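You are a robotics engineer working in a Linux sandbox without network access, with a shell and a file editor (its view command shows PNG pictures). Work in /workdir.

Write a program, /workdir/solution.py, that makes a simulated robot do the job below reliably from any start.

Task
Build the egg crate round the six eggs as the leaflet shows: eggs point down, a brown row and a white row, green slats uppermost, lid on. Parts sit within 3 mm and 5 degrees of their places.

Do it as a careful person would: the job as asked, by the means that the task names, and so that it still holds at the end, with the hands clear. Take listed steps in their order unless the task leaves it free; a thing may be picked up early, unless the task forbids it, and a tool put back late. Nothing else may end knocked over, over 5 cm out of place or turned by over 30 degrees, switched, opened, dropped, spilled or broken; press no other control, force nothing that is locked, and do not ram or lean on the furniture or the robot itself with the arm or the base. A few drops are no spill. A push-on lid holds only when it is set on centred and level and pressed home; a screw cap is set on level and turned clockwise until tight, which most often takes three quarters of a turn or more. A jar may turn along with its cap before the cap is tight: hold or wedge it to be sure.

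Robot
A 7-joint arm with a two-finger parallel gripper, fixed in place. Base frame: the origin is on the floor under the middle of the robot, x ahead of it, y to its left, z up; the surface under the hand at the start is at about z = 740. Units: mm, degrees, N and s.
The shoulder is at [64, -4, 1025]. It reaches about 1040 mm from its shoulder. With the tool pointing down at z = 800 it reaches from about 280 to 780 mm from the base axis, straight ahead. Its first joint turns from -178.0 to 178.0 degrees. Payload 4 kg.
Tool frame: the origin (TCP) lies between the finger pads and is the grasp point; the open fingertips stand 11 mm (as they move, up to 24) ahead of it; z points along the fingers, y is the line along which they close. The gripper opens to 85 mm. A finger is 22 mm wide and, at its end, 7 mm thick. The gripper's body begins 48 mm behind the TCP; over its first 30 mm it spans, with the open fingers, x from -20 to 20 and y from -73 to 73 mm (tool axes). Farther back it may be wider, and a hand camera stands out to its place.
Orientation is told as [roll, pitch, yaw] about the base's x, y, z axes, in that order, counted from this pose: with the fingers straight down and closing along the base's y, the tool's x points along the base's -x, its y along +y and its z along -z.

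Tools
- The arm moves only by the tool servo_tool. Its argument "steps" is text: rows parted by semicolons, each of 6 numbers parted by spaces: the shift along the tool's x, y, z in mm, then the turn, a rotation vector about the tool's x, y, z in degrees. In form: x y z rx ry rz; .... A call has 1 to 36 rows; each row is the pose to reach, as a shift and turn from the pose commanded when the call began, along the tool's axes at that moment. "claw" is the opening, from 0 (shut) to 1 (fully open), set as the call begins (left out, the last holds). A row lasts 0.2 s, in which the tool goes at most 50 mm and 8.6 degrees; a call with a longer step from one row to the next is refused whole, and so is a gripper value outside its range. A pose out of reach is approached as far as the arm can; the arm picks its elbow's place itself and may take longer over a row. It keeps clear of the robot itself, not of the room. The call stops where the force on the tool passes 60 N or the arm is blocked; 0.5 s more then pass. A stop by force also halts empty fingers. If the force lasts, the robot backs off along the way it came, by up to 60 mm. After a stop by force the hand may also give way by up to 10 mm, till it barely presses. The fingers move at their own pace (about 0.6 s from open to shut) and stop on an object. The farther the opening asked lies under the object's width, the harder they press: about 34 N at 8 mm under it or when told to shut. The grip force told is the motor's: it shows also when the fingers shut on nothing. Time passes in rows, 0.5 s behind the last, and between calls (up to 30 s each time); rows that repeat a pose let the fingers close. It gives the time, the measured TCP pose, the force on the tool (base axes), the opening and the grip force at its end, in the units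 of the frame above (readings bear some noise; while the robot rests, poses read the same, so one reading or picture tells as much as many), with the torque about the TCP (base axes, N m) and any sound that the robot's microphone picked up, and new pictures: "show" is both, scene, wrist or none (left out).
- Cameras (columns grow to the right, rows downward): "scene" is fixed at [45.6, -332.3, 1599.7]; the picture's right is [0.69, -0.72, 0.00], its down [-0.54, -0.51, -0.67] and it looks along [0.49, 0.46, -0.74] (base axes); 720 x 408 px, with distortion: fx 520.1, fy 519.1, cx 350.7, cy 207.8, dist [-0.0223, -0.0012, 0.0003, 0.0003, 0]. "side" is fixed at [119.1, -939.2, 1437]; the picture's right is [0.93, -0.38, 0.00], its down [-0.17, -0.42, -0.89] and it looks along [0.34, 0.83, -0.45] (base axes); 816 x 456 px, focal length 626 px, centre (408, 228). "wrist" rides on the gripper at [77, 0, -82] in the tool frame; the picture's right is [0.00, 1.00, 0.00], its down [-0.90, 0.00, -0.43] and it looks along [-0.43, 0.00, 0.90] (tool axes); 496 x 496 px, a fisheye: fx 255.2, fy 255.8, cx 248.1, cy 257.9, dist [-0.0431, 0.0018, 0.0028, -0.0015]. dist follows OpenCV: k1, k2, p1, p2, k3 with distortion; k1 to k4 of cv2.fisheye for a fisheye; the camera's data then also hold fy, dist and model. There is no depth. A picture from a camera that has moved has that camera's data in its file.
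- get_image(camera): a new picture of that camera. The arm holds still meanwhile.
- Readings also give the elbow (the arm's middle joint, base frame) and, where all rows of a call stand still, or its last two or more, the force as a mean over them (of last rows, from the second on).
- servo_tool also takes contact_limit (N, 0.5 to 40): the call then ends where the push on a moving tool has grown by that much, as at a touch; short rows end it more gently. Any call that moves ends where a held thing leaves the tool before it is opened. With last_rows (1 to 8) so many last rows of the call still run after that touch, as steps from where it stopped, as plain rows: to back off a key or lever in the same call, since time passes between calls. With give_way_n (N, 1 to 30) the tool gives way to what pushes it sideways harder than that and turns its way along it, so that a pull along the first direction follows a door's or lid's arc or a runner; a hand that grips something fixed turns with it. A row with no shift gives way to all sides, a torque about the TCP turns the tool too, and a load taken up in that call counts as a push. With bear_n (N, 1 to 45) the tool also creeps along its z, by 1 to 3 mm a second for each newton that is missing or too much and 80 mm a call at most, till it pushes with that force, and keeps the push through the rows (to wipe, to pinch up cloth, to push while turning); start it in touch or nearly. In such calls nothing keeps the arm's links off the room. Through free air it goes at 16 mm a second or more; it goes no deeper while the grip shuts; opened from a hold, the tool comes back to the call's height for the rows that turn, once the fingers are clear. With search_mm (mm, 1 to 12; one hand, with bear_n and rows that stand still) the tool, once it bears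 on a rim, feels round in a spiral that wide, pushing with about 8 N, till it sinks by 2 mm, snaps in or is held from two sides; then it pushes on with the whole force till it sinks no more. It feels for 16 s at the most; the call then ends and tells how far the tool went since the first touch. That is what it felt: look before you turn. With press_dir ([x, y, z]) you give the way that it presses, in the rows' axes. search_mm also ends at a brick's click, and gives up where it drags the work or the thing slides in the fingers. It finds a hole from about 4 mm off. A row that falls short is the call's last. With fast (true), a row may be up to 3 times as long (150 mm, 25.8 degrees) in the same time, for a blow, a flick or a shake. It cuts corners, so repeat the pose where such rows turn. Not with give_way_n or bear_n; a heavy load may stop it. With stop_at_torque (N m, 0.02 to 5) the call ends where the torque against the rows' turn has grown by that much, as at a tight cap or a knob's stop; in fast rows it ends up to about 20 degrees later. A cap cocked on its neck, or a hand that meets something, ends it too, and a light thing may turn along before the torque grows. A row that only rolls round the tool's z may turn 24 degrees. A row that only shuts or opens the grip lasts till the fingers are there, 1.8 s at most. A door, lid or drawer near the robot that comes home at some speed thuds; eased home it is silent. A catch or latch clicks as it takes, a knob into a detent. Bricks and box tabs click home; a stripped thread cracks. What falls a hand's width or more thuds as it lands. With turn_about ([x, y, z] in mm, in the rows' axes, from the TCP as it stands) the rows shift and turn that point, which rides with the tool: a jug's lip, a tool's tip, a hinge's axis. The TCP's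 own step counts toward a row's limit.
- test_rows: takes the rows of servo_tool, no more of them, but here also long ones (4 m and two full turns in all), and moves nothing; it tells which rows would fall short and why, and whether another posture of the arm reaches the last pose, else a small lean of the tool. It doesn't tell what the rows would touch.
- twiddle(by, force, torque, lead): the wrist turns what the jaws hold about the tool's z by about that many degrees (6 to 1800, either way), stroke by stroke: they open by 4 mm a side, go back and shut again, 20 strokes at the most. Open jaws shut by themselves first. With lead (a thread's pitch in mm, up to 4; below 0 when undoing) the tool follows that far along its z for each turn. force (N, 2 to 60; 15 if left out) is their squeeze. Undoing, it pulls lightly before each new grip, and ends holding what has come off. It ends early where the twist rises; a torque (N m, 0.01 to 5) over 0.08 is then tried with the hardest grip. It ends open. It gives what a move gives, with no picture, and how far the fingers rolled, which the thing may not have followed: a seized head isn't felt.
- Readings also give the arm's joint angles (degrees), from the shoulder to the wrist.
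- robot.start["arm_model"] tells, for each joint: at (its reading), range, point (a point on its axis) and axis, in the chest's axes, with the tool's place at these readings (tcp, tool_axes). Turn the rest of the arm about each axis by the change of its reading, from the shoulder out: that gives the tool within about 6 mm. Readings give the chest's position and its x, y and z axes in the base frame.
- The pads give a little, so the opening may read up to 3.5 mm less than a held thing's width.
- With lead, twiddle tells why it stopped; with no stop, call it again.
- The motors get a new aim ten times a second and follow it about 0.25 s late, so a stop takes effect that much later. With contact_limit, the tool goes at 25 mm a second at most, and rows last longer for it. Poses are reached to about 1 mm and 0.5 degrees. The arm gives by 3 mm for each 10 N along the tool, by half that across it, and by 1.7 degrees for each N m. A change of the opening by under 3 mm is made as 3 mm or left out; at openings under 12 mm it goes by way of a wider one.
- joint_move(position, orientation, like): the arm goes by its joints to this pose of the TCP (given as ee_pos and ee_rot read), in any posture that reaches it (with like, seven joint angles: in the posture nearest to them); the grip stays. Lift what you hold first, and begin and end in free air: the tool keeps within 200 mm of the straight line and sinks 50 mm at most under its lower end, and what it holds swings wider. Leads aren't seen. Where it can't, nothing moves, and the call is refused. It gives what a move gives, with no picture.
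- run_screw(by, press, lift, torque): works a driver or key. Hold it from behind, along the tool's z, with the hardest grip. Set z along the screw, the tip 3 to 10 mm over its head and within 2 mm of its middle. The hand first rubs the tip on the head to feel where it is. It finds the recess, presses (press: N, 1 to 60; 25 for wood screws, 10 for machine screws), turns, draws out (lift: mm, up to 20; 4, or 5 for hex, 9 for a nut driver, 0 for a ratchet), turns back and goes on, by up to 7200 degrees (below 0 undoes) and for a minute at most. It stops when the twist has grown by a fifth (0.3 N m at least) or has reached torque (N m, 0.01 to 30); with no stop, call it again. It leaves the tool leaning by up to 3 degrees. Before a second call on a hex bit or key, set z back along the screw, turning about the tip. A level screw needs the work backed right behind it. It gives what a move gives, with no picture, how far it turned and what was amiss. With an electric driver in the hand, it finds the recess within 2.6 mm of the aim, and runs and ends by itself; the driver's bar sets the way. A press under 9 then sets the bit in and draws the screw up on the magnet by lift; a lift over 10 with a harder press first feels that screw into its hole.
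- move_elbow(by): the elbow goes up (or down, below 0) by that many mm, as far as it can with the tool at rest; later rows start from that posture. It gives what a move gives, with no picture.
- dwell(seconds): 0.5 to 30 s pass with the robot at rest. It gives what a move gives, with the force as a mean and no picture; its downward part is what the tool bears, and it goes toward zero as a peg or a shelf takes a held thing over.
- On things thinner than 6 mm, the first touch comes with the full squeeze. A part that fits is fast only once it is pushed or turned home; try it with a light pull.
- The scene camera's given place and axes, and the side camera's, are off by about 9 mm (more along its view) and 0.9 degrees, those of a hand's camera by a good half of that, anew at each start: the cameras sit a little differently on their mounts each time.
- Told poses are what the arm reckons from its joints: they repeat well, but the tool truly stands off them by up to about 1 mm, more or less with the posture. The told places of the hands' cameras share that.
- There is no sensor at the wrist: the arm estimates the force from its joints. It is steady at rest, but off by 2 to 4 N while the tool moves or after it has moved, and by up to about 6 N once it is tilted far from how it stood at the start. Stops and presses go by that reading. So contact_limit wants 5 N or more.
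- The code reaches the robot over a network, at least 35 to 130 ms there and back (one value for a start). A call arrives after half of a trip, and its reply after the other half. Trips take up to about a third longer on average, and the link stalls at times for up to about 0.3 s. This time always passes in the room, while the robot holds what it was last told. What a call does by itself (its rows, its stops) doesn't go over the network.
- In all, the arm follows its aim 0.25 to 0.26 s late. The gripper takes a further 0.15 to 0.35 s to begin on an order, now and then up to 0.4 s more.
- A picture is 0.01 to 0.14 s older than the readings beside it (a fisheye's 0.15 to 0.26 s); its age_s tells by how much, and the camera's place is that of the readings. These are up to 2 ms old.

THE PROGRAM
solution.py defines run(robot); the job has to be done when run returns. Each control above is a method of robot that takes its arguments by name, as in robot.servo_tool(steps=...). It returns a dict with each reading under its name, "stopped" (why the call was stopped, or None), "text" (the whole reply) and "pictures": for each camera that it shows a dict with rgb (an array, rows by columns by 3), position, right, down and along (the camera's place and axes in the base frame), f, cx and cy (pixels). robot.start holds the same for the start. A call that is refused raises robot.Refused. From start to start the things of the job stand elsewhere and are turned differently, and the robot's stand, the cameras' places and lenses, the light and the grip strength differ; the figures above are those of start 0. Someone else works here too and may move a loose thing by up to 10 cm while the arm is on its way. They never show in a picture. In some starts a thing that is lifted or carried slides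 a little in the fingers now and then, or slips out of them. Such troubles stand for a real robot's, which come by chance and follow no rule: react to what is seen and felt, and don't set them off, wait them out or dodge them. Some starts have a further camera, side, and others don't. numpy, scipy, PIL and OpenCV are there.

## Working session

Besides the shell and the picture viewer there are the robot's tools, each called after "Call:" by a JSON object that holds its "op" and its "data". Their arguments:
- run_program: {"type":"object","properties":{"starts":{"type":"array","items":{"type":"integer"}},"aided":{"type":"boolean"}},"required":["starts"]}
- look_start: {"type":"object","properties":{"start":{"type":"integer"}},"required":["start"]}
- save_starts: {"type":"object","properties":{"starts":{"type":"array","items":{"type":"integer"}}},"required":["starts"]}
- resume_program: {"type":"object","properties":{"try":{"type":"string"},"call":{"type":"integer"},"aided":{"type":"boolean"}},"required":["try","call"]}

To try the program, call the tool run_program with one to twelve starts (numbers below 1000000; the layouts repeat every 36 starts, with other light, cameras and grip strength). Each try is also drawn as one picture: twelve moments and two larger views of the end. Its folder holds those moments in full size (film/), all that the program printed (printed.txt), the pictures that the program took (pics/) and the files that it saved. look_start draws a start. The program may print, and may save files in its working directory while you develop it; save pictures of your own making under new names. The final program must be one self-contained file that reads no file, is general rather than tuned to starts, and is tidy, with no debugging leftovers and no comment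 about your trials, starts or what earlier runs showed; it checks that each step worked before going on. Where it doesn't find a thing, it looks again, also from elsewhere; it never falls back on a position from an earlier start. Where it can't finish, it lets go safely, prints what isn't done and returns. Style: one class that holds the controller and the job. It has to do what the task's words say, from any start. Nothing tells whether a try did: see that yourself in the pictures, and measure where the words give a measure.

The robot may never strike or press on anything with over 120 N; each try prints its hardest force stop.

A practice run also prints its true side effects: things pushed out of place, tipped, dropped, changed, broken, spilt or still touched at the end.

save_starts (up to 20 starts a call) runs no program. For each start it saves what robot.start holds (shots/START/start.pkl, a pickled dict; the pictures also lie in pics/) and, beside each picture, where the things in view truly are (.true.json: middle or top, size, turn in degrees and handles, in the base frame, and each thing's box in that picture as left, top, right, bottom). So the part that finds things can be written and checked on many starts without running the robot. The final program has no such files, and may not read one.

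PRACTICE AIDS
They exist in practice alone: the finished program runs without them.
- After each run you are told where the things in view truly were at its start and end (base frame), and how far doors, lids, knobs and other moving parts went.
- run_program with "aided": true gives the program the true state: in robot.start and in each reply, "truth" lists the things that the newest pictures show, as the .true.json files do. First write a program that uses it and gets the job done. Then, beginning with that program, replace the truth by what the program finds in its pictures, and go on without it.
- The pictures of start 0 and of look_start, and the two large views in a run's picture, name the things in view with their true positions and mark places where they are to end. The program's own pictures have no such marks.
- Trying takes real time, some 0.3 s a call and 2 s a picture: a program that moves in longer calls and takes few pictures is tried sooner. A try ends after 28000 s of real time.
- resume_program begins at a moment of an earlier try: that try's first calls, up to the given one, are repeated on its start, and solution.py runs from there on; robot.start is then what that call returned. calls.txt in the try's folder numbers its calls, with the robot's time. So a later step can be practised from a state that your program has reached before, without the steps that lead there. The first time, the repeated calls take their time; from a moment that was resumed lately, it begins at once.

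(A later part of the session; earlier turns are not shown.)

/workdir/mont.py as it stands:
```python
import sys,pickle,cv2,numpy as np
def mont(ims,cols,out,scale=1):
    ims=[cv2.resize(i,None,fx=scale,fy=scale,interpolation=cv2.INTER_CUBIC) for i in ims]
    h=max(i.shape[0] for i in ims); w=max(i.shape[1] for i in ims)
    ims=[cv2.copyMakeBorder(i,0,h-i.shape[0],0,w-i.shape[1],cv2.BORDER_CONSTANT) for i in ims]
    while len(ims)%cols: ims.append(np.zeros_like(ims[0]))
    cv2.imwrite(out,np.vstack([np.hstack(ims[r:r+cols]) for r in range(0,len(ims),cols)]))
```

View /workdir/v/a.png

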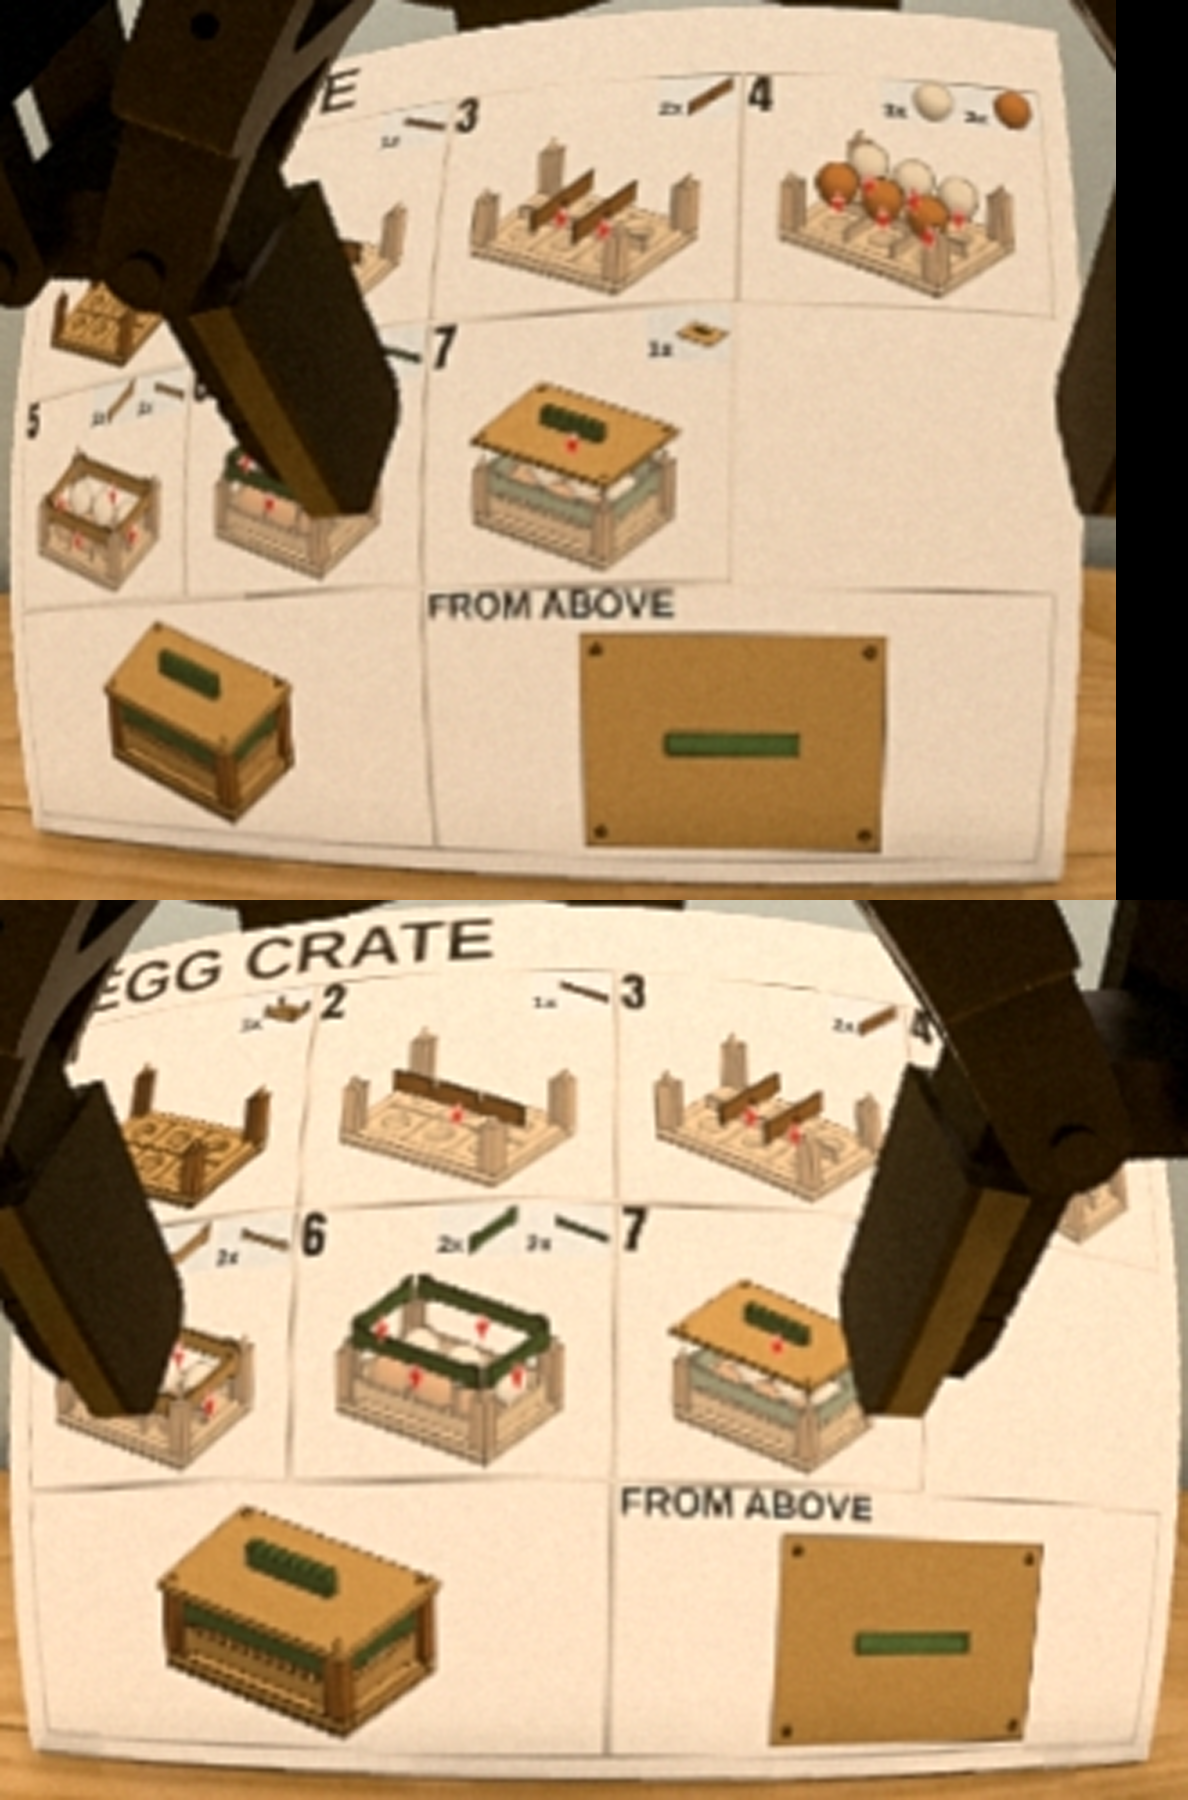

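View /workdir/v/c.png

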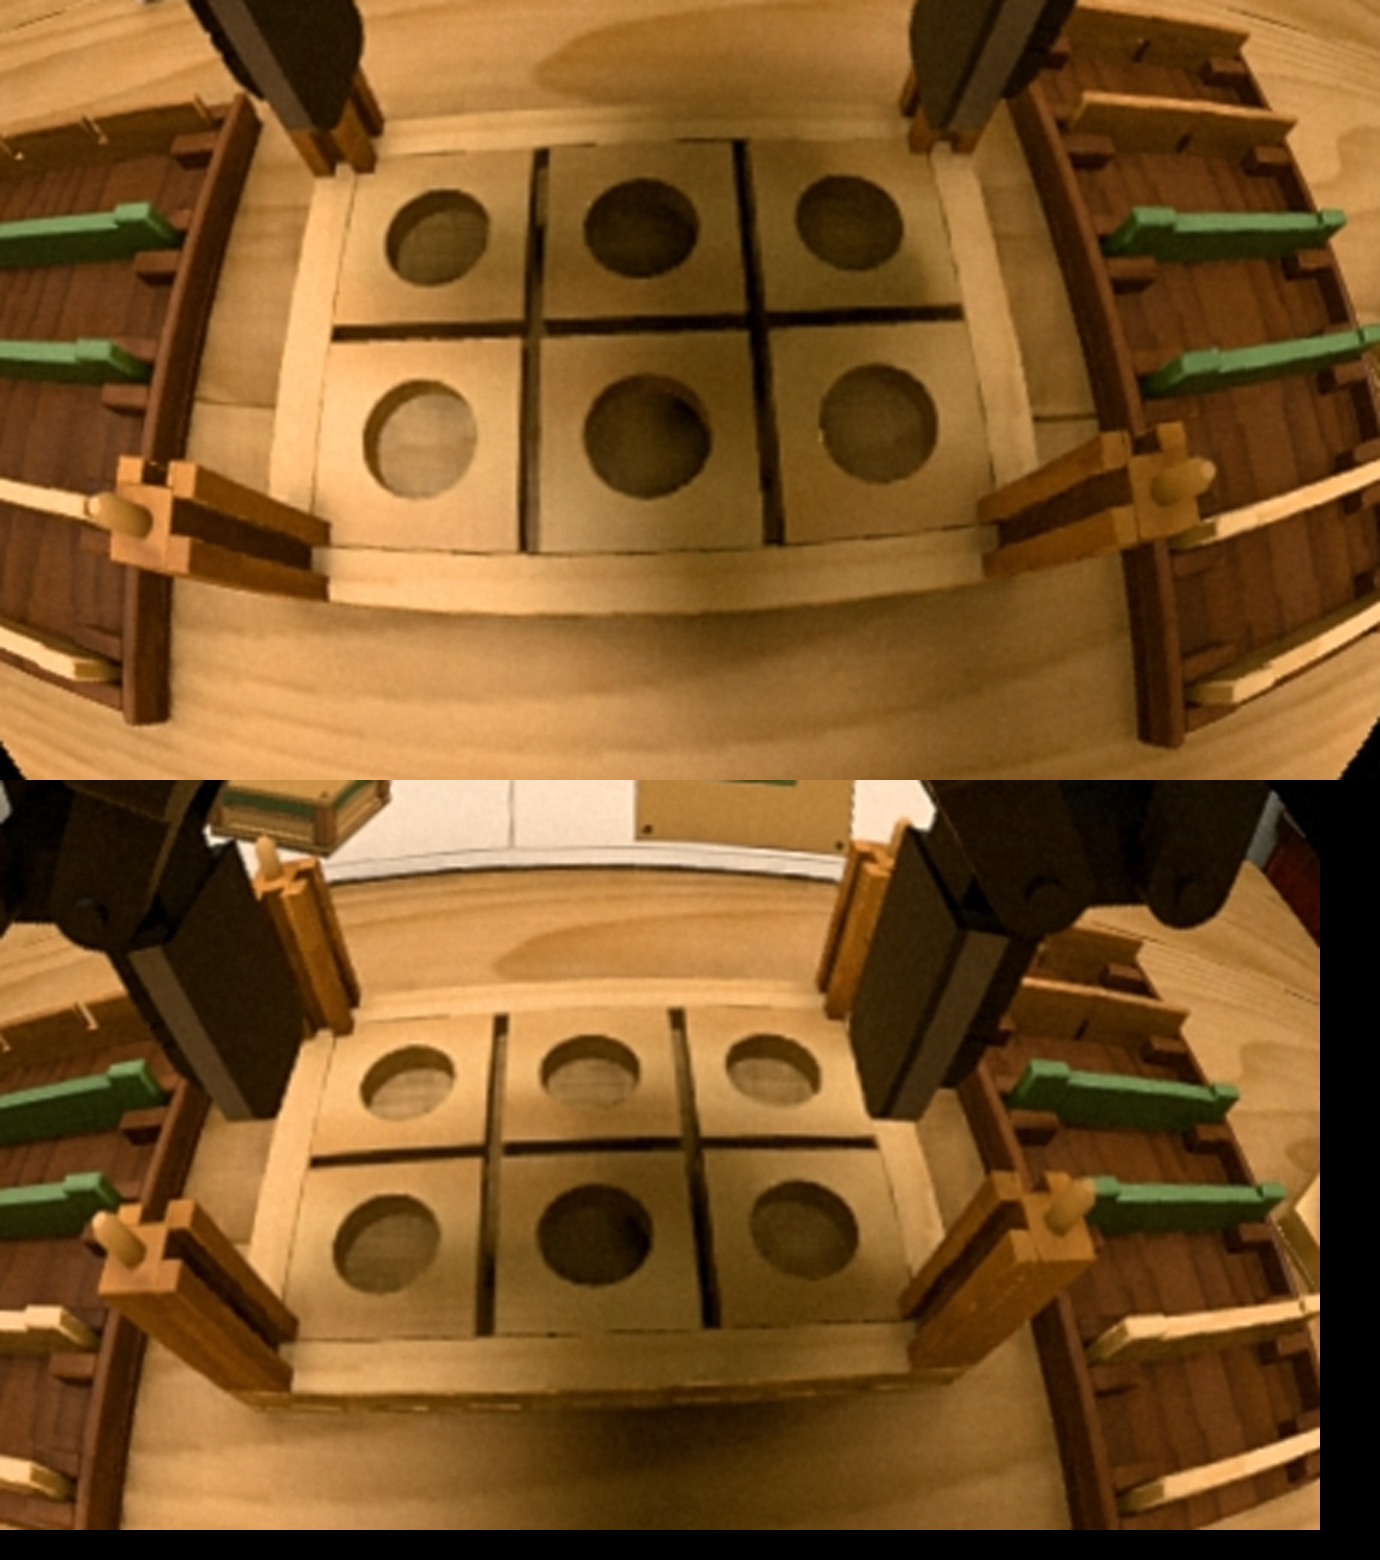

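View /workdir/v/b.png

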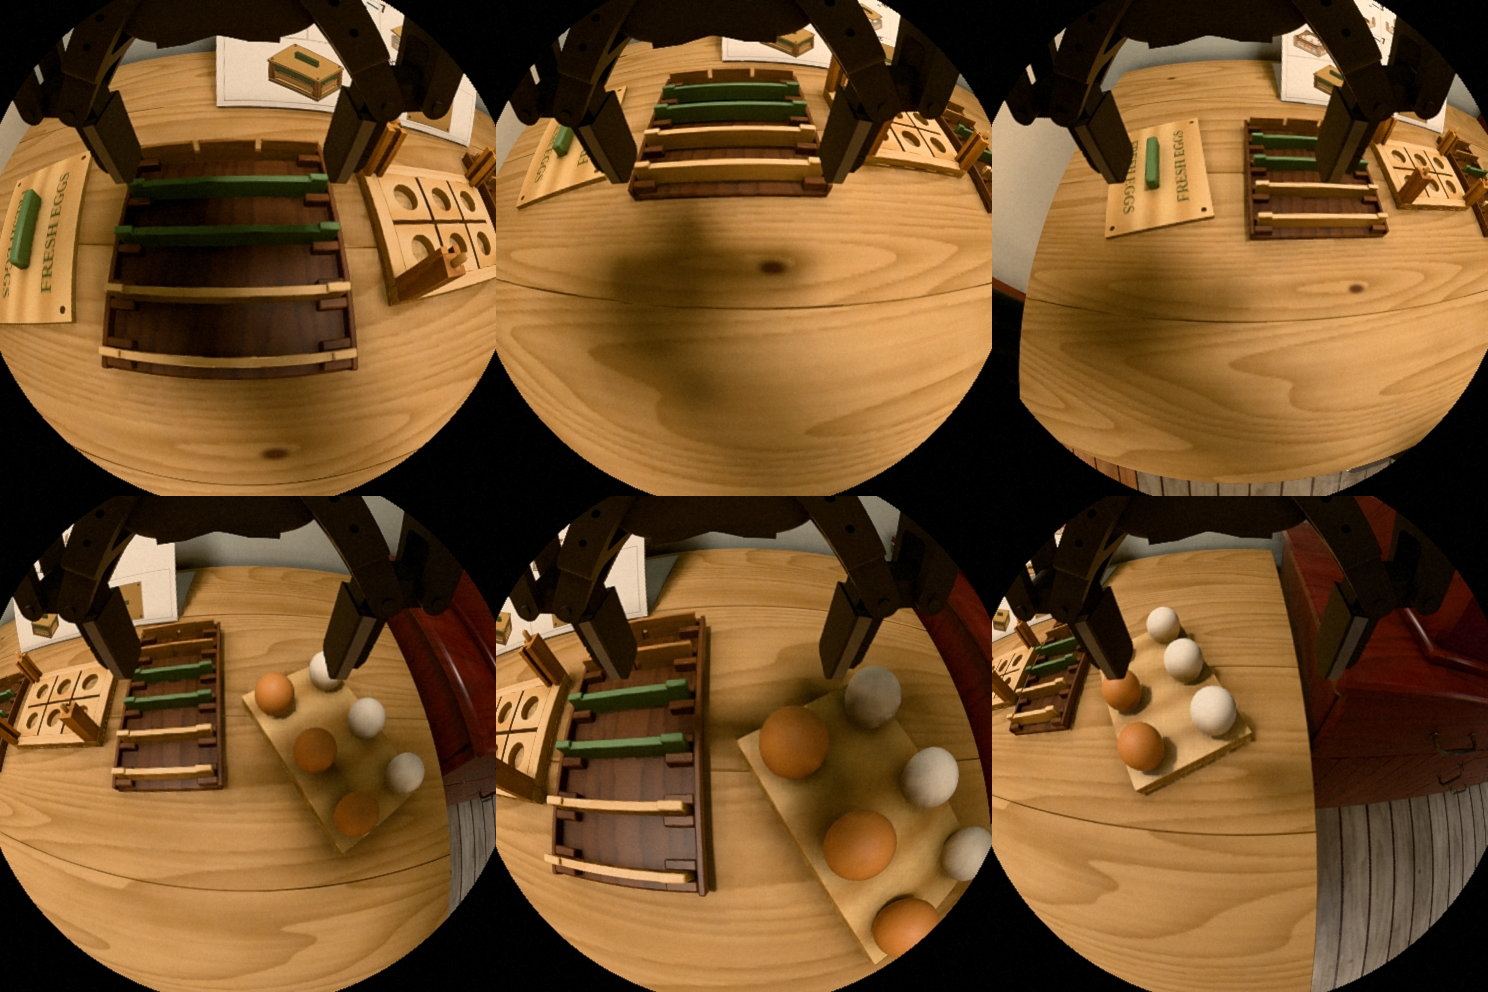

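```bash
cd /workdir; python3 -c "
from mont import *
import json
ims=[]
for i in range(24):
    im=cv2.imread(f'shots/{i}/pics/000_side.png')
    b=np.array([t['box'] for t in json.load(open(f'shots/{i}/pics/000_side.true.json'))['things'] if 'egg' in t['name'] and 'crate' not in t['name'] and 'box' in t])
    if len(b)==0: continue
    c=(b[:,:2].min(0)+b[:,2:].max(0))//2
    im=cv2.copyMakeBorder(im,100,100,100,100,0)
    ims.append(im[c[1]+100-55:c[1]+100+55,c[0]+100-70:c[0]+100+80])
mont(ims[:16],4,'v/a.png',2.8)
ims=[cv2.imread(f'shots/{i}/pics/000_side.png') for i in (1,2,3,5,8,9)]
mont(ims,2,'v/b.png')
"
```

```text
(no output)
```

View /workdir/v/a.png

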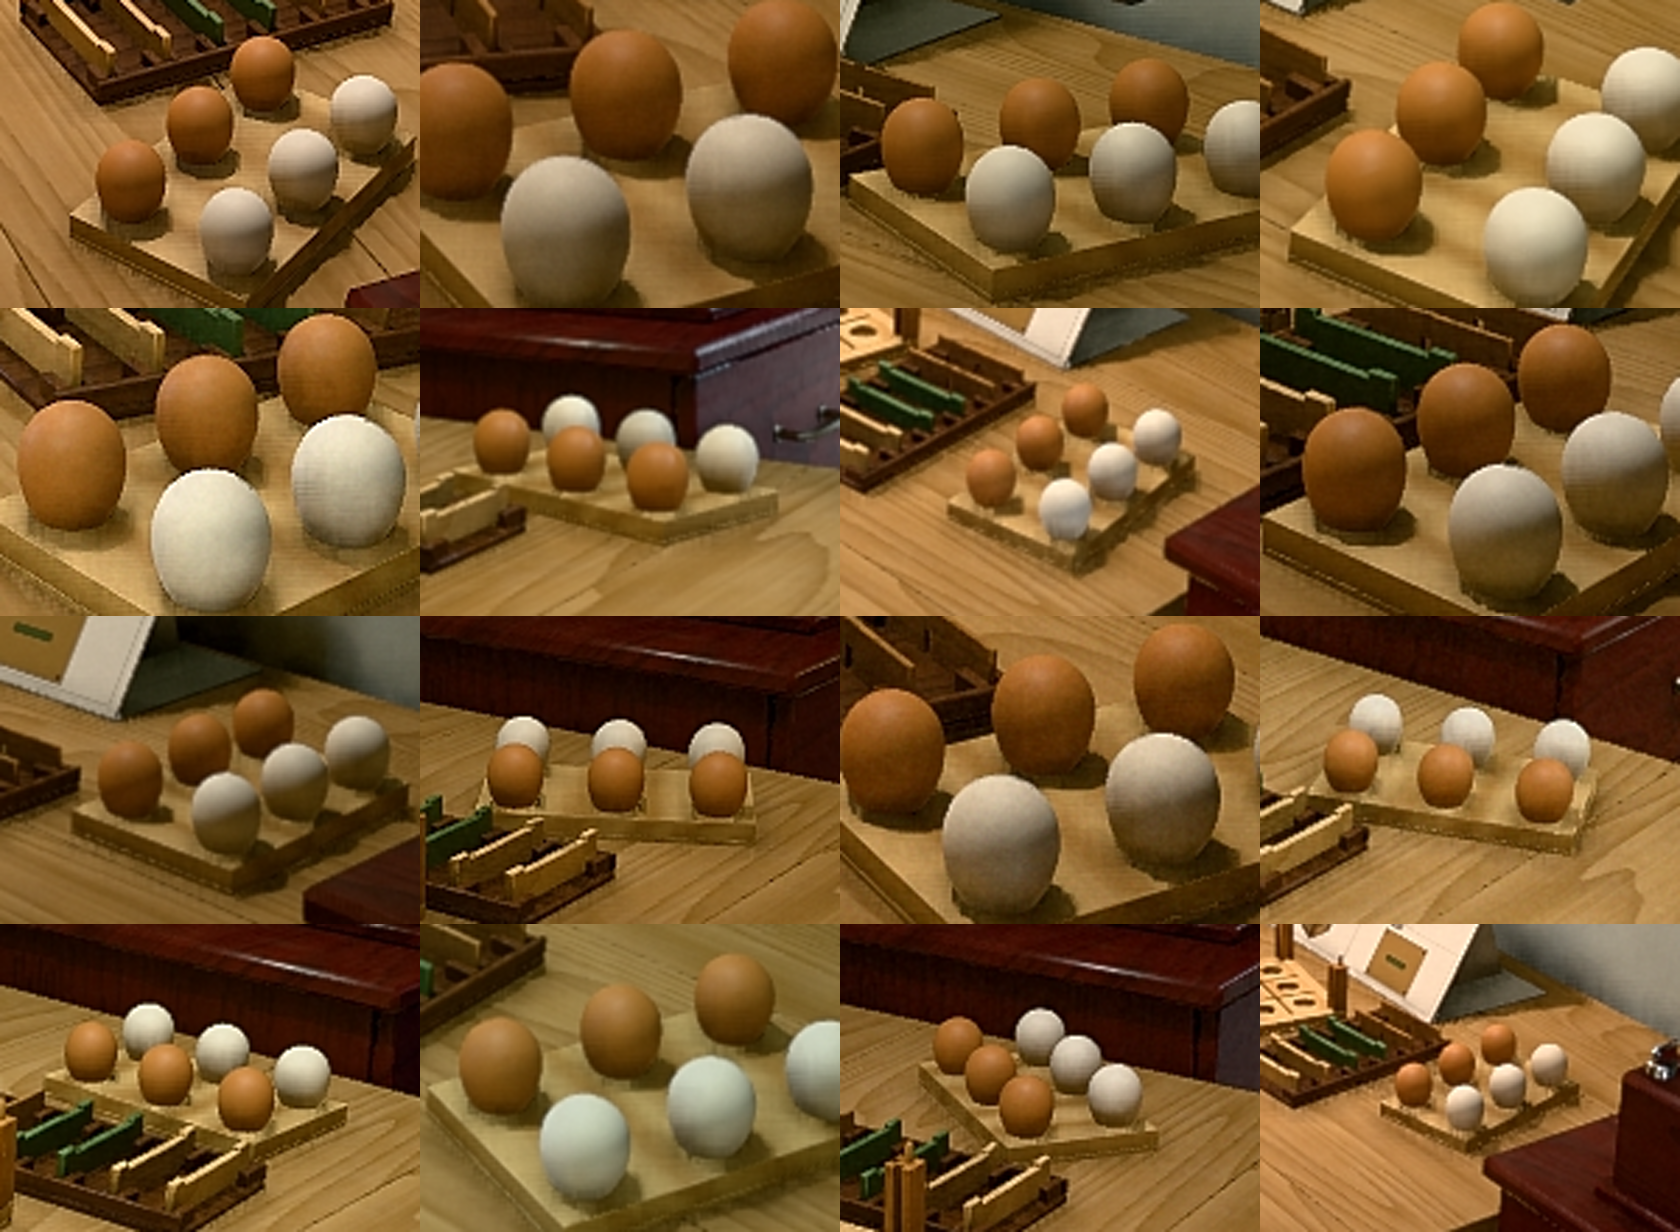

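View /workdir/v/b.png

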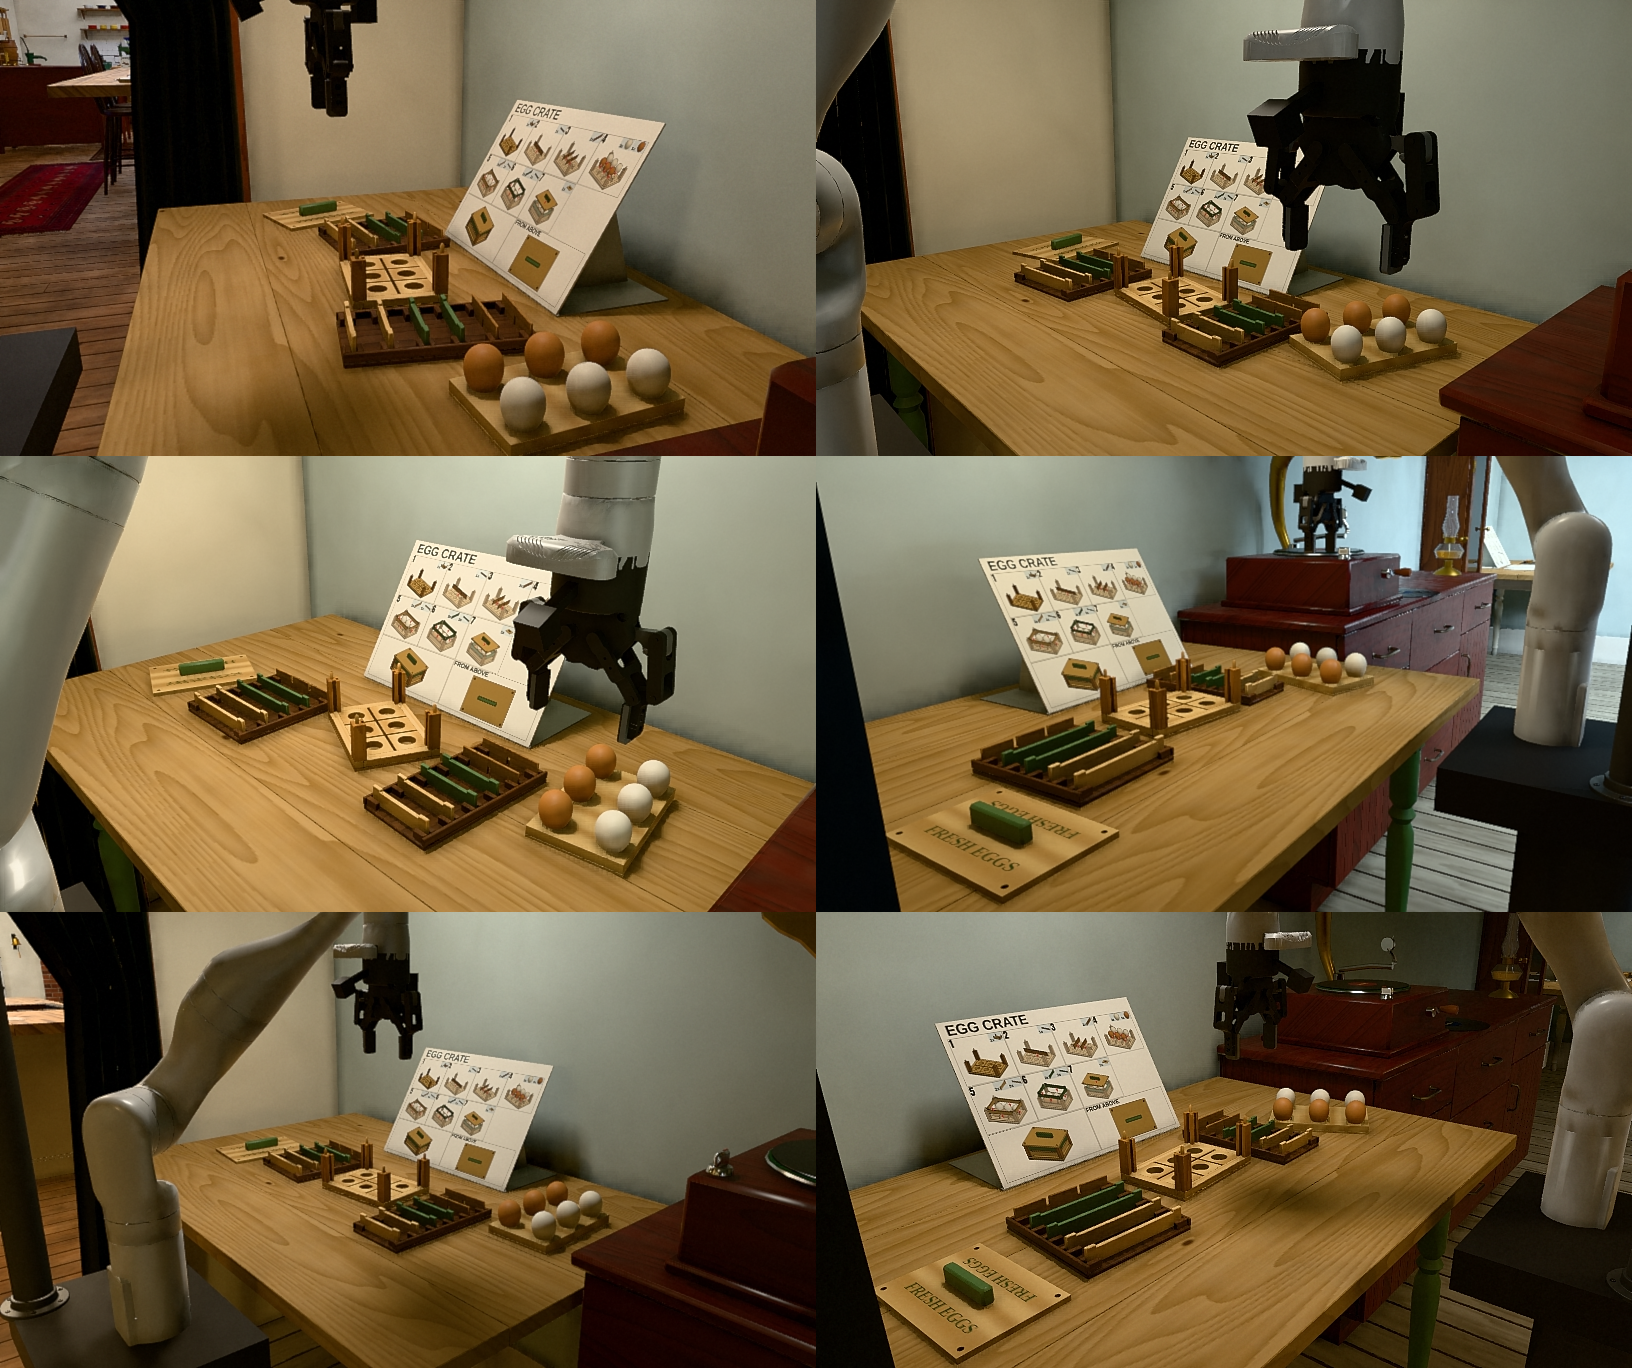

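```bash
cd /workdir; cat > base.py <<'E'
import numpy as np, pickle, cv2
from scipy.spatial.transform import Rotation as Rot
R0=np.diag([-1.,1,-1])
def rot(rpy): return Rot.from_euler('xyz',rpy,degrees=True).as_matrix()@R0
def ori(yaw,lean=0,side=0):
    "yaw about z; lean about tool y (+: camera side goes up, fingers point to the camera's side); side about tool x"
    return Rot.from_euler('z',yaw,degrees=True).as_matrix()@R0@Rot.from_euler('y',lean,degrees=True).as_matrix()@Rot.from_euler('x',side,degrees=True).as_matrix()
class B:
    def __init__(s,robot):
        s.r=robot; s.last=robot.start; s.log=[]
        s.sync(); s.o=np.array([s.last['ee_rot'][2],0.,0.])
        j7=s.last['joint angles'][6]
        az=np.degrees(np.arctan2(s.p[1],s.p[0]-60))
        s.o[0]+=360*np.round((j7-(180-az+s.o[0]))/360)
    def sync(s):
        s.p=np.array(s.last['ee_pos']); s.R=rot(s.last['ee_rot'])
    def go(s,p,o=None,step=40,hold=1,quiet=False,**kw):
        p=np.array(p,float); o=s.o if o is None else np.array(o,float)
        n=int(max(1,np.ceil(np.linalg.norm(p-s.p)/step),np.ceil(np.linalg.norm(o-s.o)/8)))
        way=[(s.p+(p-s.p)*(i+1)/n,s.o+(o-s.o)*(i+1)/n) for i in range(n)]+[(p,o)]*hold
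        while way:
            part,way=way[:20],way[20:]
            rows=[np.r_[s.R.T@(q-s.p),Rot.from_matrix(s.R.T@ori(*a)).as_rotvec(degrees=True)] for q,a in part]
            s.last=l=s.r.servo_tool(steps='; '.join(' '.join(f'{v:.3f}' for v in r) for r in rows),**kw)
            s.p,s.o=part[-1]; s.R=ori(*s.o)
            e=np.array(l['ee_pos'])-s.p; er=Rot.from_matrix(rot(l['ee_rot'])@s.R.T).as_rotvec(degrees=True)
            if not quiet: print('go',np.round(s.p,1),np.round(s.o,1),'t',l['time_s'],'err',np.round(e,1),np.round(er,1),'F',l['ft_force'],'T',l['torque'],'w',l['grip_width'],l['grasp_force'],l['stopped'],np.round(l['joint angles']).astype(int))
            if l['stopped'] or np.linalg.norm(e)>4:
                print(l['text']); s.sync(); break
        return l
    def snap(s,name,cam='wrist'):
        l=s.r.get_image(camera=cam)
        pic=l['pictures'][cam]
        s.log.append(dict(name=name,pic=pic,ee_pos=s.last['ee_pos'],ee_rot=s.last['ee_rot'],grip=s.last['grip_width'],joints=s.last['joint angles'],truth=l.get('truth')))
        return pic
    def look(s,target,dist,o,name,**kw):
        R=ori(*o); a=R@np.array([-0.43,0,0.903])
        cam=np.array(target)-a*dist
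        p=cam-R@np.array([77,0,-82.])
        s.go(p,o,hold=2,**kw); s.snap(name)
    def save(s):
        pickle.dump(s.log,open('log.pkl','wb'))
E
cat base.py > solution.py; cat >> solution.py <<'E'
def run(robot):
    b=B(robot)
    b.go([620,237,930],[0,0,0],claw=0,hold=2); b.snap('f')
    for y in (0,-45,-90,-135,-180,-225,-270):
        b.go([650,237,880],[y,0,0],hold=2); b.snap('f')
    for y in (-270,-180,-90,0):
        b.go([650,237,862],[y,0,0],hold=2); b.snap('f')
        c=ori(y)[:,0]
        b.go(np.array([650,237,862])-c*60,[y,0,0],hold=2); b.snap('f')
        b.go(np.array([650,237,875])-c*40,[y,20,0],hold=2); b.snap('f')
        b.go([650,237,862],[y,0,0],hold=0)
    b.go([650,237,900],[0,-20,0],hold=2); b.snap('f')
    b.go([600,237,870],[0,-30,0],hold=2); b.snap('f')
    b.go([640,170,870],[0,-30,0],hold=2); b.snap('f')
    b.go([640,300,870],[0,-30,0],hold=2); b.snap('f')
    # long rack
    b.go([560,465,880],[0,-20,0],hold=2); b.snap('L')
    b.go([540,465,830],[0,-35,0],hold=2); b.snap('L')
    b.go([700,465,830],[0,-25,0],hold=2); b.snap('L')
    b.go([730,465,830],[0,-35,0],hold=2); b.snap('L')
    b.go([600,440,880],[0,0,0],hold=2); b.snap('L')
    b.go([600,440,880],[-90,10,0],hold=2); b.snap('L')
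    b.go([541,463,820],[-88,0,0],hold=2); b.snap('L')
    b.go([629,465,830],[-88,25,0],hold=2); b.snap('L')
    b.go([690,445,850],[-88,35,0],hold=2); b.snap('L')
    # lid
    b.go([560,560,880],[-90,30,0],hold=2); b.snap('D')
    b.go([560,640,850],[-90,45,0],hold=2); b.snap('D')
    b.go([560,640,880],[-135,30,0],hold=2); b.snap('D')
    b.go([500,560,880],[-180,10,-15],hold=2); b.snap('D')
    b.go([500,400,900],[-180,0,0],hold=2); b.snap('L')
    # short rack
    b.go([600,45,900],[-180,0,0],hold=2); b.snap('S')
    b.go([600,45,830],[-180,0,0],hold=2); b.snap('S')
    b.go([660,45,860],[-90,0,0],hold=2); b.snap('S')
    b.go([724,20,820],[-86,0,0],hold=2); b.snap('S')
    b.go([768,54,810],[-86,0,0],hold=2); b.snap('S')
    b.go([660,45,860],[-90,0,0],hold=0)
    b.go([660,45,860],[0,0,0],hold=2); b.snap('S')
    b.go([720,45,820],[0,-25,0],hold=2); b.snap('S')
    b.go([540,45,830],[0,-35,0],hold=2); b.snap('S')
    b.go([540,45,900],[0,0,0],hold=0)
    b.go([590,-150,900],[-90,0,0],hold=2); b.snap('E')
    b.go([590,-150,860],[-90,0,0],hold=2); b.snap('E')
    b.go([590,-150,860],[-180,0,0],hold=2); b.snap('E')
    b.go([568,-117,850],[-180,-20,0],hold=2); b.snap('E')
    b.go([568,-117,900],[-180,0,0],hold=2)
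    # small steps
    p=np.array([650,237,880.])
    b.go(p,[-90,0,0],hold=2)
    for ax in range(3):
        for k in (1,2,3,4,3,2,1,0):
            q=p.copy(); q[ax]+=0.4*k; b.go(q,hold=0)
    b.save()
E
```

```text
(no output)
```

Call:
{"op": "run_program", "data": {"starts": [0], "aided": true}}

```text
start 0: the program crashed; ended at 46 s after 45 calls; force stops 0; side effects: none; picture: runs/004_start0/film.png
truly, at the start (base frame, mm): egg crate frame middle [651.0, 237.0, 786.0], turned -87.0 degrees; long slat middle [541.0, 463.0, 763.0], turned -88.0 degrees; short slat middle [548.0, 38.0, 763.0], turned -86.0 degrees; long slat middle [585.0, 464.0, 763.0], turned -88.0 degrees; short slat middle [592.0, 41.0, 763.0], turned -86.0 degrees; long slat middle [629.0, 465.0, 763.0], turned -88.0 degrees; short slat middle [636.0, 44.0, 763.0], turned -86.0 degrees; long slat middle [673.0, 467.0, 763.0], turned -88.0 degrees; short slat middle [680.0, 47.0, 763.0], turned -86.0 degrees; long divider middle [716.0, 468.0, 762.0], turned -88.0 degrees; cross divider middle [724.0, 51.0, 762.0], turned -86.0 degrees; cross divider middle [768.0, 54.0, 762.0], turned -86.0 degrees; brown egg middle [502.0, -154.0, 776.0], turned -61.0 degrees; brown egg middle [568.0, -117.0, 776.0], turned -61.0 degrees; brown egg middle [635.0, -80.0, 776.0], turned -61.0 degrees; white egg middle [540.0, -221.0, 776.0], turned -61.0 degrees
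truly, at the end (base frame, mm): egg crate frame middle [651.0, 237.0, 786.0], turned -87.0 degrees; long slat middle [541.0, 463.0, 763.0], turned -88.0 degrees; short slat middle [548.0, 38.0, 763.0], turned -86.0 degrees; long slat middle [585.0, 464.0, 763.0], turned -88.0 degrees; short slat middle [592.0, 41.0, 763.0], turned -86.0 degrees; long slat middle [629.0, 465.0, 763.0], turned -88.0 degrees; short slat middle [636.0, 44.0, 763.0], turned -86.0 degrees; long slat middle [673.0, 467.0, 763.0], turned -88.0 degrees; short slat middle [680.0, 47.0, 763.0], turned -86.0 degrees; long divider middle [716.0, 468.0, 762.0], turned -88.0 degrees; cross divider middle [724.0, 51.0, 762.0], turned -86.0 degrees; cross divider middle [768.0, 54.0, 762.0], turned -86.0 degrees; brown egg middle [502.0, -154.0, 776.0], turned -61.0 degrees; brown egg middle [568.0, -117.0, 776.0], turned -61.0 degrees; brown egg middle [635.0, -80.0, 776.0], turned -61.0 degrees; white egg middle [540.0, -221.0, 776.0], turned -61.0 degrees
w 0.0 27.8 None [ 16  55 -16  55  13  71 151]
go [710. 237. 862.] [0. 0. 0.] t 43.9 err [-0.1  0.1 -0.1] [ 0.  -0.1  0.1] F [-0.6, 0.1, 0.0] T [-0.12, 0.06, 0.16] w 0.0 27.2 None [ 16  65 -15  32  14  84 156]
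go [690. 237. 875.] [ 0. 20.  0.] t 45.4 err [11.8  0.4 -8.2] [  0.  -13.    0.1] F [-0.8, -1.0, -1.1] T [0.01, -0.05, 0.04] w 0.0 27.8 None [ 19  78 -14   2  11 107 160]
time_s: 45.4
ee_pos: [701.8, 237.4, 866.8]
ee_rot: [0.0, 7.0, 0.1]
ft_force: [-0.8, -1.0, -1.1]
torque: [0.01, -0.05, 0.04]
grip_width: 0.0
grasp_force: 27.8
joint angles: [18.9, 77.6, -14.0, 2.3, 11.4, 106.8, 160.0]
elbow: [449.9, 127.9, 1117.1]
out of reach, approached as far as the arm can: row 2 (row 2: joint 4 at its end (1 is at the shoulder); short by 7.0 mm and 6.0 degrees)
joints allow a turn about the tool's z of: [330.0, -10.0]
chest position: [0.1, -0.1, 1024.8]
chest axes: [[1.0, 0.0, 0.0], [0.0, 1.0, 0.0], [0.0, 0.0, 1.0]]
go [650. 237. 862.] [0. 0. 0.] t 46.4 err [47.9 -0.6  3.4] [-0.   7.8  0.1] F [-0.8, -1.0, -0.6] T [0.12, -0.14, 0.08] w 0.0 26.8 None [ 19  77 -14   3  11 107 160]
time_s: 46.4
ee_pos: [697.9, 236.4, 865.4]
ee_rot: [0.0, 7.8, 0.1]
ft_force: [-0.8, -1.0, -0.6]
torque: [0.12, -0.14, 0.08]
grip_width: 0.0
grasp_force: 26.8
joint angles: [18.8, 77.4, -14.1, 3.0, 11.3, 107.0, 159.9]
elbow: [450.1, 126.9, 1117.8]
out of reach, approached as far as the arm can: row 1 (row 1: joint 4 at its end (1 is at the shoulder); short by 13.0 mm and 5.0 degrees)
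joints allow a turn about the tool's z of: [330.0, -10.0]
chest position: [0.1, -0.1, 1024.8]
chest axes: [[1.0, 0.0, 0.0], [0.0, 1.0, 0.0], [0.0, 0.0, 1.0]]
Traceback (most recent call last):
  File "solution.py", line 54, in run
    b.go([650,237,900],[0,-20,0],hold=2); b.snap('f')
    ~~~~^^^^^^^^^^^^^^^^^^^^^^^^^^^^^^^^
  File "solution.py", line 24, in go
    s.last=l=s.r.servo_tool(steps='; '.join(' '.join(f'{v:.3f}' for v in r) for r in rows),**kw)
             ~~~~~~~~~~~~~~^^^^^^^^^^^^^^^^^^^^^^^^^^^^^^^^^^^^^^^^^^^^^^^^^^^^^^^^^^^^^^^^^^^^^
Refused: row 1 steps farther than a row can; nothing moved
```

```bash
cd /workdir; d=$(ls -d runs/* | tail -1); echo $d; cat $d/printed.txt | cut -c1-200
```

```text
runs/004_start0
go [620. 237. 930.] [0. 0. 0.] t 2.5 err [ 0.2  0.1 -0.4] [-0.1  0.1  0.1] F [-1.4, -0.3, 0.3] T [-0.05, -0.12, 0.11] w 0.0 27.6 None [ 21  46  -4  58   3  76 156]
go [650. 237. 880.] [0. 0. 0.] t 4.0 err [-0.1  0.5 -0.3] [-0.1  0.1  0.2] F [-0.6, -0.1, -1.1] T [-0.16, -0.05, 0.12] w 0.0 27.5 None [ 20  53  -4  54   3  74 156]
go [650. 237. 880.] [-45.   0.   0.] t 6.1 err [0.1 0.3 0.1] [-0.   0.1  0.1] F [0.3, -0.2, 0.4] T [-0.06, -0.01, 0.09] w 0.0 27.6 None [ 24  53   6  54  -5  74 116]
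go [650. 237. 880.] [-90.   0.   0.] t 8.3 err [0.2 0.1 0.2] [0.1 0.3 0. ] F [1.0, -0.2, -0.3] T [-0.08, 0.16, 0.13] w 0.0 27.7 None [ 28  53  16  54 -14  75  76]
go [650. 237. 880.] [-135.    0.    0.] t 10.5 err [-0.5  0.  -0.5] [ 0.1  0.1 -0.1] F [-0.3, -1.3, -0.9] T [0.12, 0.04, 0.17] w 0.0 27.1 None [ 32  54  26  55 -22  75  35]
go [650. 237. 880.] [-180.    0.    0.] t 12.7 err [-0.3  0.1 -0.4] [ 0.3 -0.1  0.1] F [0.0, -0.9, -1.0] T [-0.01, 0.14, 0.07] w 0.0 27.3 None [ 36  55  36  55 -30  77  -6]
go [650. 237. 880.] [-225.    0.    0.] t 14.9 err [-0.1  0.3  0.2] [0.2 0.1 0.2] F [-0.7, -0.6, -1.5] T [0.02, 0.0, 0.08] w 0.0 27.0 None [ 38  57  44  55 -36  79 -48]
go [650. 237. 880.] [-270.    0.    0.] t 17.1 err [-0.2  0.3  0.2] [0.  0.  0.2] F [-1.5, -0.1, -0.6] T [-0.09, -0.27, 0.07] w 0.0 27.1 None [ 41  59  52  55 -43  82 -90]
go [650. 237. 862.] [-270.    0.    0.] t 18.3 err [-0.2  0.1 -0.2] [0.  0.  0.2] F [-0.9, -0.3, -0.7] T [-0.02, -0.27, 0.11] w 0.0 27.6 None [ 41  60  52  57 -44  80 -89]
go [650. 297. 862.] [-270.    0.    0.] t 19.7 err [-0.1  0.2 -0.8] [0.  0.  0.2] F [-1.5, 0.0, 0.0] T [-0.14, -0.17, -0.04] w 0.0 27.3 None [ 43  63  51  48 -44  84 -97]
go [650. 277. 875.] [-270.   20.    0.] t 21.3 err [-0.7  0.4  0.1] [ 0.2 -0.2  0.1] F [-1.5, 0.1, -1.1] T [-0.24, -0.14, 0.14] w 0.0 27.2 None [  44   71   57   28  -33   99 -108]
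go [650. 237. 862.] [-270.    0.    0.] t 22.5 err [-0.4  0.8 -0.3] [ 0.2  0.  -0. ] F [0.3, -0.9, 0.7] T [-0.11, 0.15, 0.05] w 0.0 27.0 None [ 41  60  52  57 -44  80 -89]
go [650. 237. 862.] [-180.    0.    0.] t 25.9 err [-0.2  0.1  0. ] [-0.1  0.1  0. ] F [-1.5, -0.4, -0.9] T [0.0, -0.23, 0.02] w 0.0 27.5 None [ 35  56  34  56 -28  75  -7]
go [590. 237. 862.] [-180.    0.    0.] t 27.3 err [-0.2  0.3  0.2] [-0.1  0.  -0.1] F [-0.5, -0.8, 0.4] T [-0.07, 0.02, -0.03] w 0.0 27.8 None [ 42  49  35  73 -28  67  -5]
go [610. 237. 875.] [-180.   20.    0.] t 28.9 err [ 0.3  0.  -0.2] [ 0.2 -0.  -0. ] F [-1.0, 0.8, -0.8] T [-0.14, -0.23, -0.05] w 0.0 27.2 None [ 51  42  39  92 -28  38  -4]
go [650. 237. 862.] [-180.    0.    0.] t 30.1 err [-0.3  0.5  0.2] [-0.1 -0.   0.1] F [-1.0, -0.7, 1.3] T [0.06, -0.08, 0.16] w 0.0 27.3 None [ 32  55  24  56 -20  73 -11]
go [650. 237. 862.] [-90.   0.   0.] t 33.5 err [-0.2  0.  -0.2] [0. 0. 0.] F [-0.9, -0.9, -0.1] T [0.0, -0.11, -0.02] w 0.0 27.6 None [24 54  5 56 -4 71 71]
go [650. 177. 862.] [-90.   0.   0.] t 34.9 err [ 0.2  0.5 -0.5] [ 0.1  0.  -0. ] F [-2.7, -1.2, -0.9] T [0.03, -0.4, -0.04] w 0.0 27.5 None [18 51  4 62 -4 68 76]
go [650. 197. 875.] [-90.  20.   0.] t 36.5 err [-0.2 -0.3 -0.3] [0.1 0.1 0. ] F [-1.5, -1.1, 1.1] T [-0.08, -0.19, 0.1] w 0.0 27.7 None [  5  49  -7  68 -16  62  88]
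go [650. 237. 862.] [-90.   0.   0.] t 38.4 err [-0.2 -0.8 -0.3] [ 0.3 -0.1 -0. ] F [-1.1, -0.4, -0.3] T [0.09, -0.09, 0.17] w 0.0 27.2 None [23 53  4 56 -3 70 70]
go [650. 237. 862.] [0. 0. 0.] t 42.5 err [ 0.2  0.5 -0.4] [ 0.  -0.2  0.1] F [-0.8, -1.1, 0.3] T [0.08, -0.01, -0.06] w 0.0 27.8 None [ 16  55 -16  55  13  71 151]
go [710. 237. 862.] [0. 0. 0.] t 43.9 err [-0.1  0.1 -0.1] [ 0.  -0.1  0.1] F [-0.6, 0.1, 0.0] T [-0.12, 0.06, 0.16] w 0.0 27.2 None [ 16  65 -15  32  14  84 156]
go [690. 237. 875.] [ 0. 20.  0.] t 45.4 err [11.8  0.4 -8.2] [  0.  -13.    0.1] F [-0.8, -1.0, -1.1] T [0.01, -0.05, 0.04] w 0.0 27.8 None [ 19  78 -14   2  11 107 160]
time_s: 45.4
ee_pos: [701.8, 237.4, 866.8]
ee_rot: [0.0, 7.0, 0.1]
ft_force: [-0.8, -1.0, -1.1]
torque: [0.01, -0.05, 0.04]
grip_width: 0.0
grasp_force: 27.8
joint angles: [18.9, 77.6, -14.0, 2.3, 11.4, 106.8, 160.0]
elbow: [449.9, 127.9, 1117.1]
out of reach, approached as far as the arm can: row 2 (row 2: joint 4 at its end (1 is at the shoulder); short by 7.0 mm and 6.0 degrees)
joints allow a turn about the tool's z of: [330.0, -10.0]
chest position: [0.1, -0.1, 1024.8]
chest axes: [[1.0, 0.0, 0.0], [0.0, 1.0, 0.0], [0.0, 0.0, 1.0]]
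go [650. 237. 862.] [0. 0. 0.] t 46.4 err [47.9 -0.6  3.4] [-0.   7.8  0.1] F [-0.8, -1.0, -0.6] T [0.12, -0.14, 0.08] w 0.0 26.8 None [ 19  77 -14   3  11 107 160]
time_s: 46.4
ee_pos: [697.9, 236.4, 865.4]
ee_rot: [0.0, 7.8, 0.1]
ft_force: [-0.8, -1.0, -0.6]
torque: [0.12, -0.14, 0.08]
grip_width: 0.0
grasp_force: 26.8
joint angles: [18.8, 77.4, -14.1, 3.0, 11.3, 107.0, 159.9]
elbow: [450.1, 126.9, 1117.8]
out of reach, approached as far as the arm can: row 1 (row 1: joint 4 at its end (1 is at the shoulder); short by 13.0 mm and 5.0 degrees)
joints allow a turn about the tool's z of: [330.0, -10.0]
chest position: [0.1, -0.1, 1024.8]
chest axes: [[1.0, 0.0, 0.0], [0.0, 1.0, 0.0], [0.0, 0.0, 1.0]]
Traceback (most recent call last):
  File "solution.py", line 54, in run
    b.go([650,237,900],[0,-20,0],hold=2); b.snap('f')
    ~~~~^^^^^^^^^^^^^^^^^^^^^^^^^^^^^^^^
  File "solution.py", line 24, in go
    s.last=l=s.r.servo_tool(steps='; '.join(' '.join(f'{v:.3f}' for v in r) for r in rows),**kw)
             ~~~~~~~~~~~~~~^^^^^^^^^^^^^^^^^^^^^^^^^^^^^^^^^^^^^^^^^^^^^^^^^^^^^^^^^^^^^^^^^^^^^
Refused: row 1 steps farther than a row can; nothing moved
```

```bash
cd /workdir; python3 - <<'E'
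s=open('base.py').read()
s=s.replace("""        s.p=np.array(s.last['ee_pos']); s.R=rot(s.last['ee_rot'])
    def go""","""        s.p=np.array(s.last['ee_pos']); s.R=rot(s.last['ee_rot'])
        o=Rot.from_matrix(R0.T@s.R).as_euler('ZYX',degrees=True)*[-1,1,1]
        if hasattr(s,'o'): o[0]+=360*np.round((s.o[0]-o[0])/360)
        s.o=o
    def go""").replace("s.sync(); s.o=np.array([s.last['ee_rot'][2],0.,0.])","s.sync()")
old=open('solution.py').read()
body=old[old.index('def run(robot)'):].replace("b.go(np.array([650,237,875])-c*40,[y,20,0],hold=2); b.snap('f')","b.go(np.array([650,237,875])-c*40,[y,20 if y else 0,0],hold=2); b.snap('f')")
open('base.py','w').write(s); open('solution.py','w').write(s+body)
E
```

```text
(no output)
```

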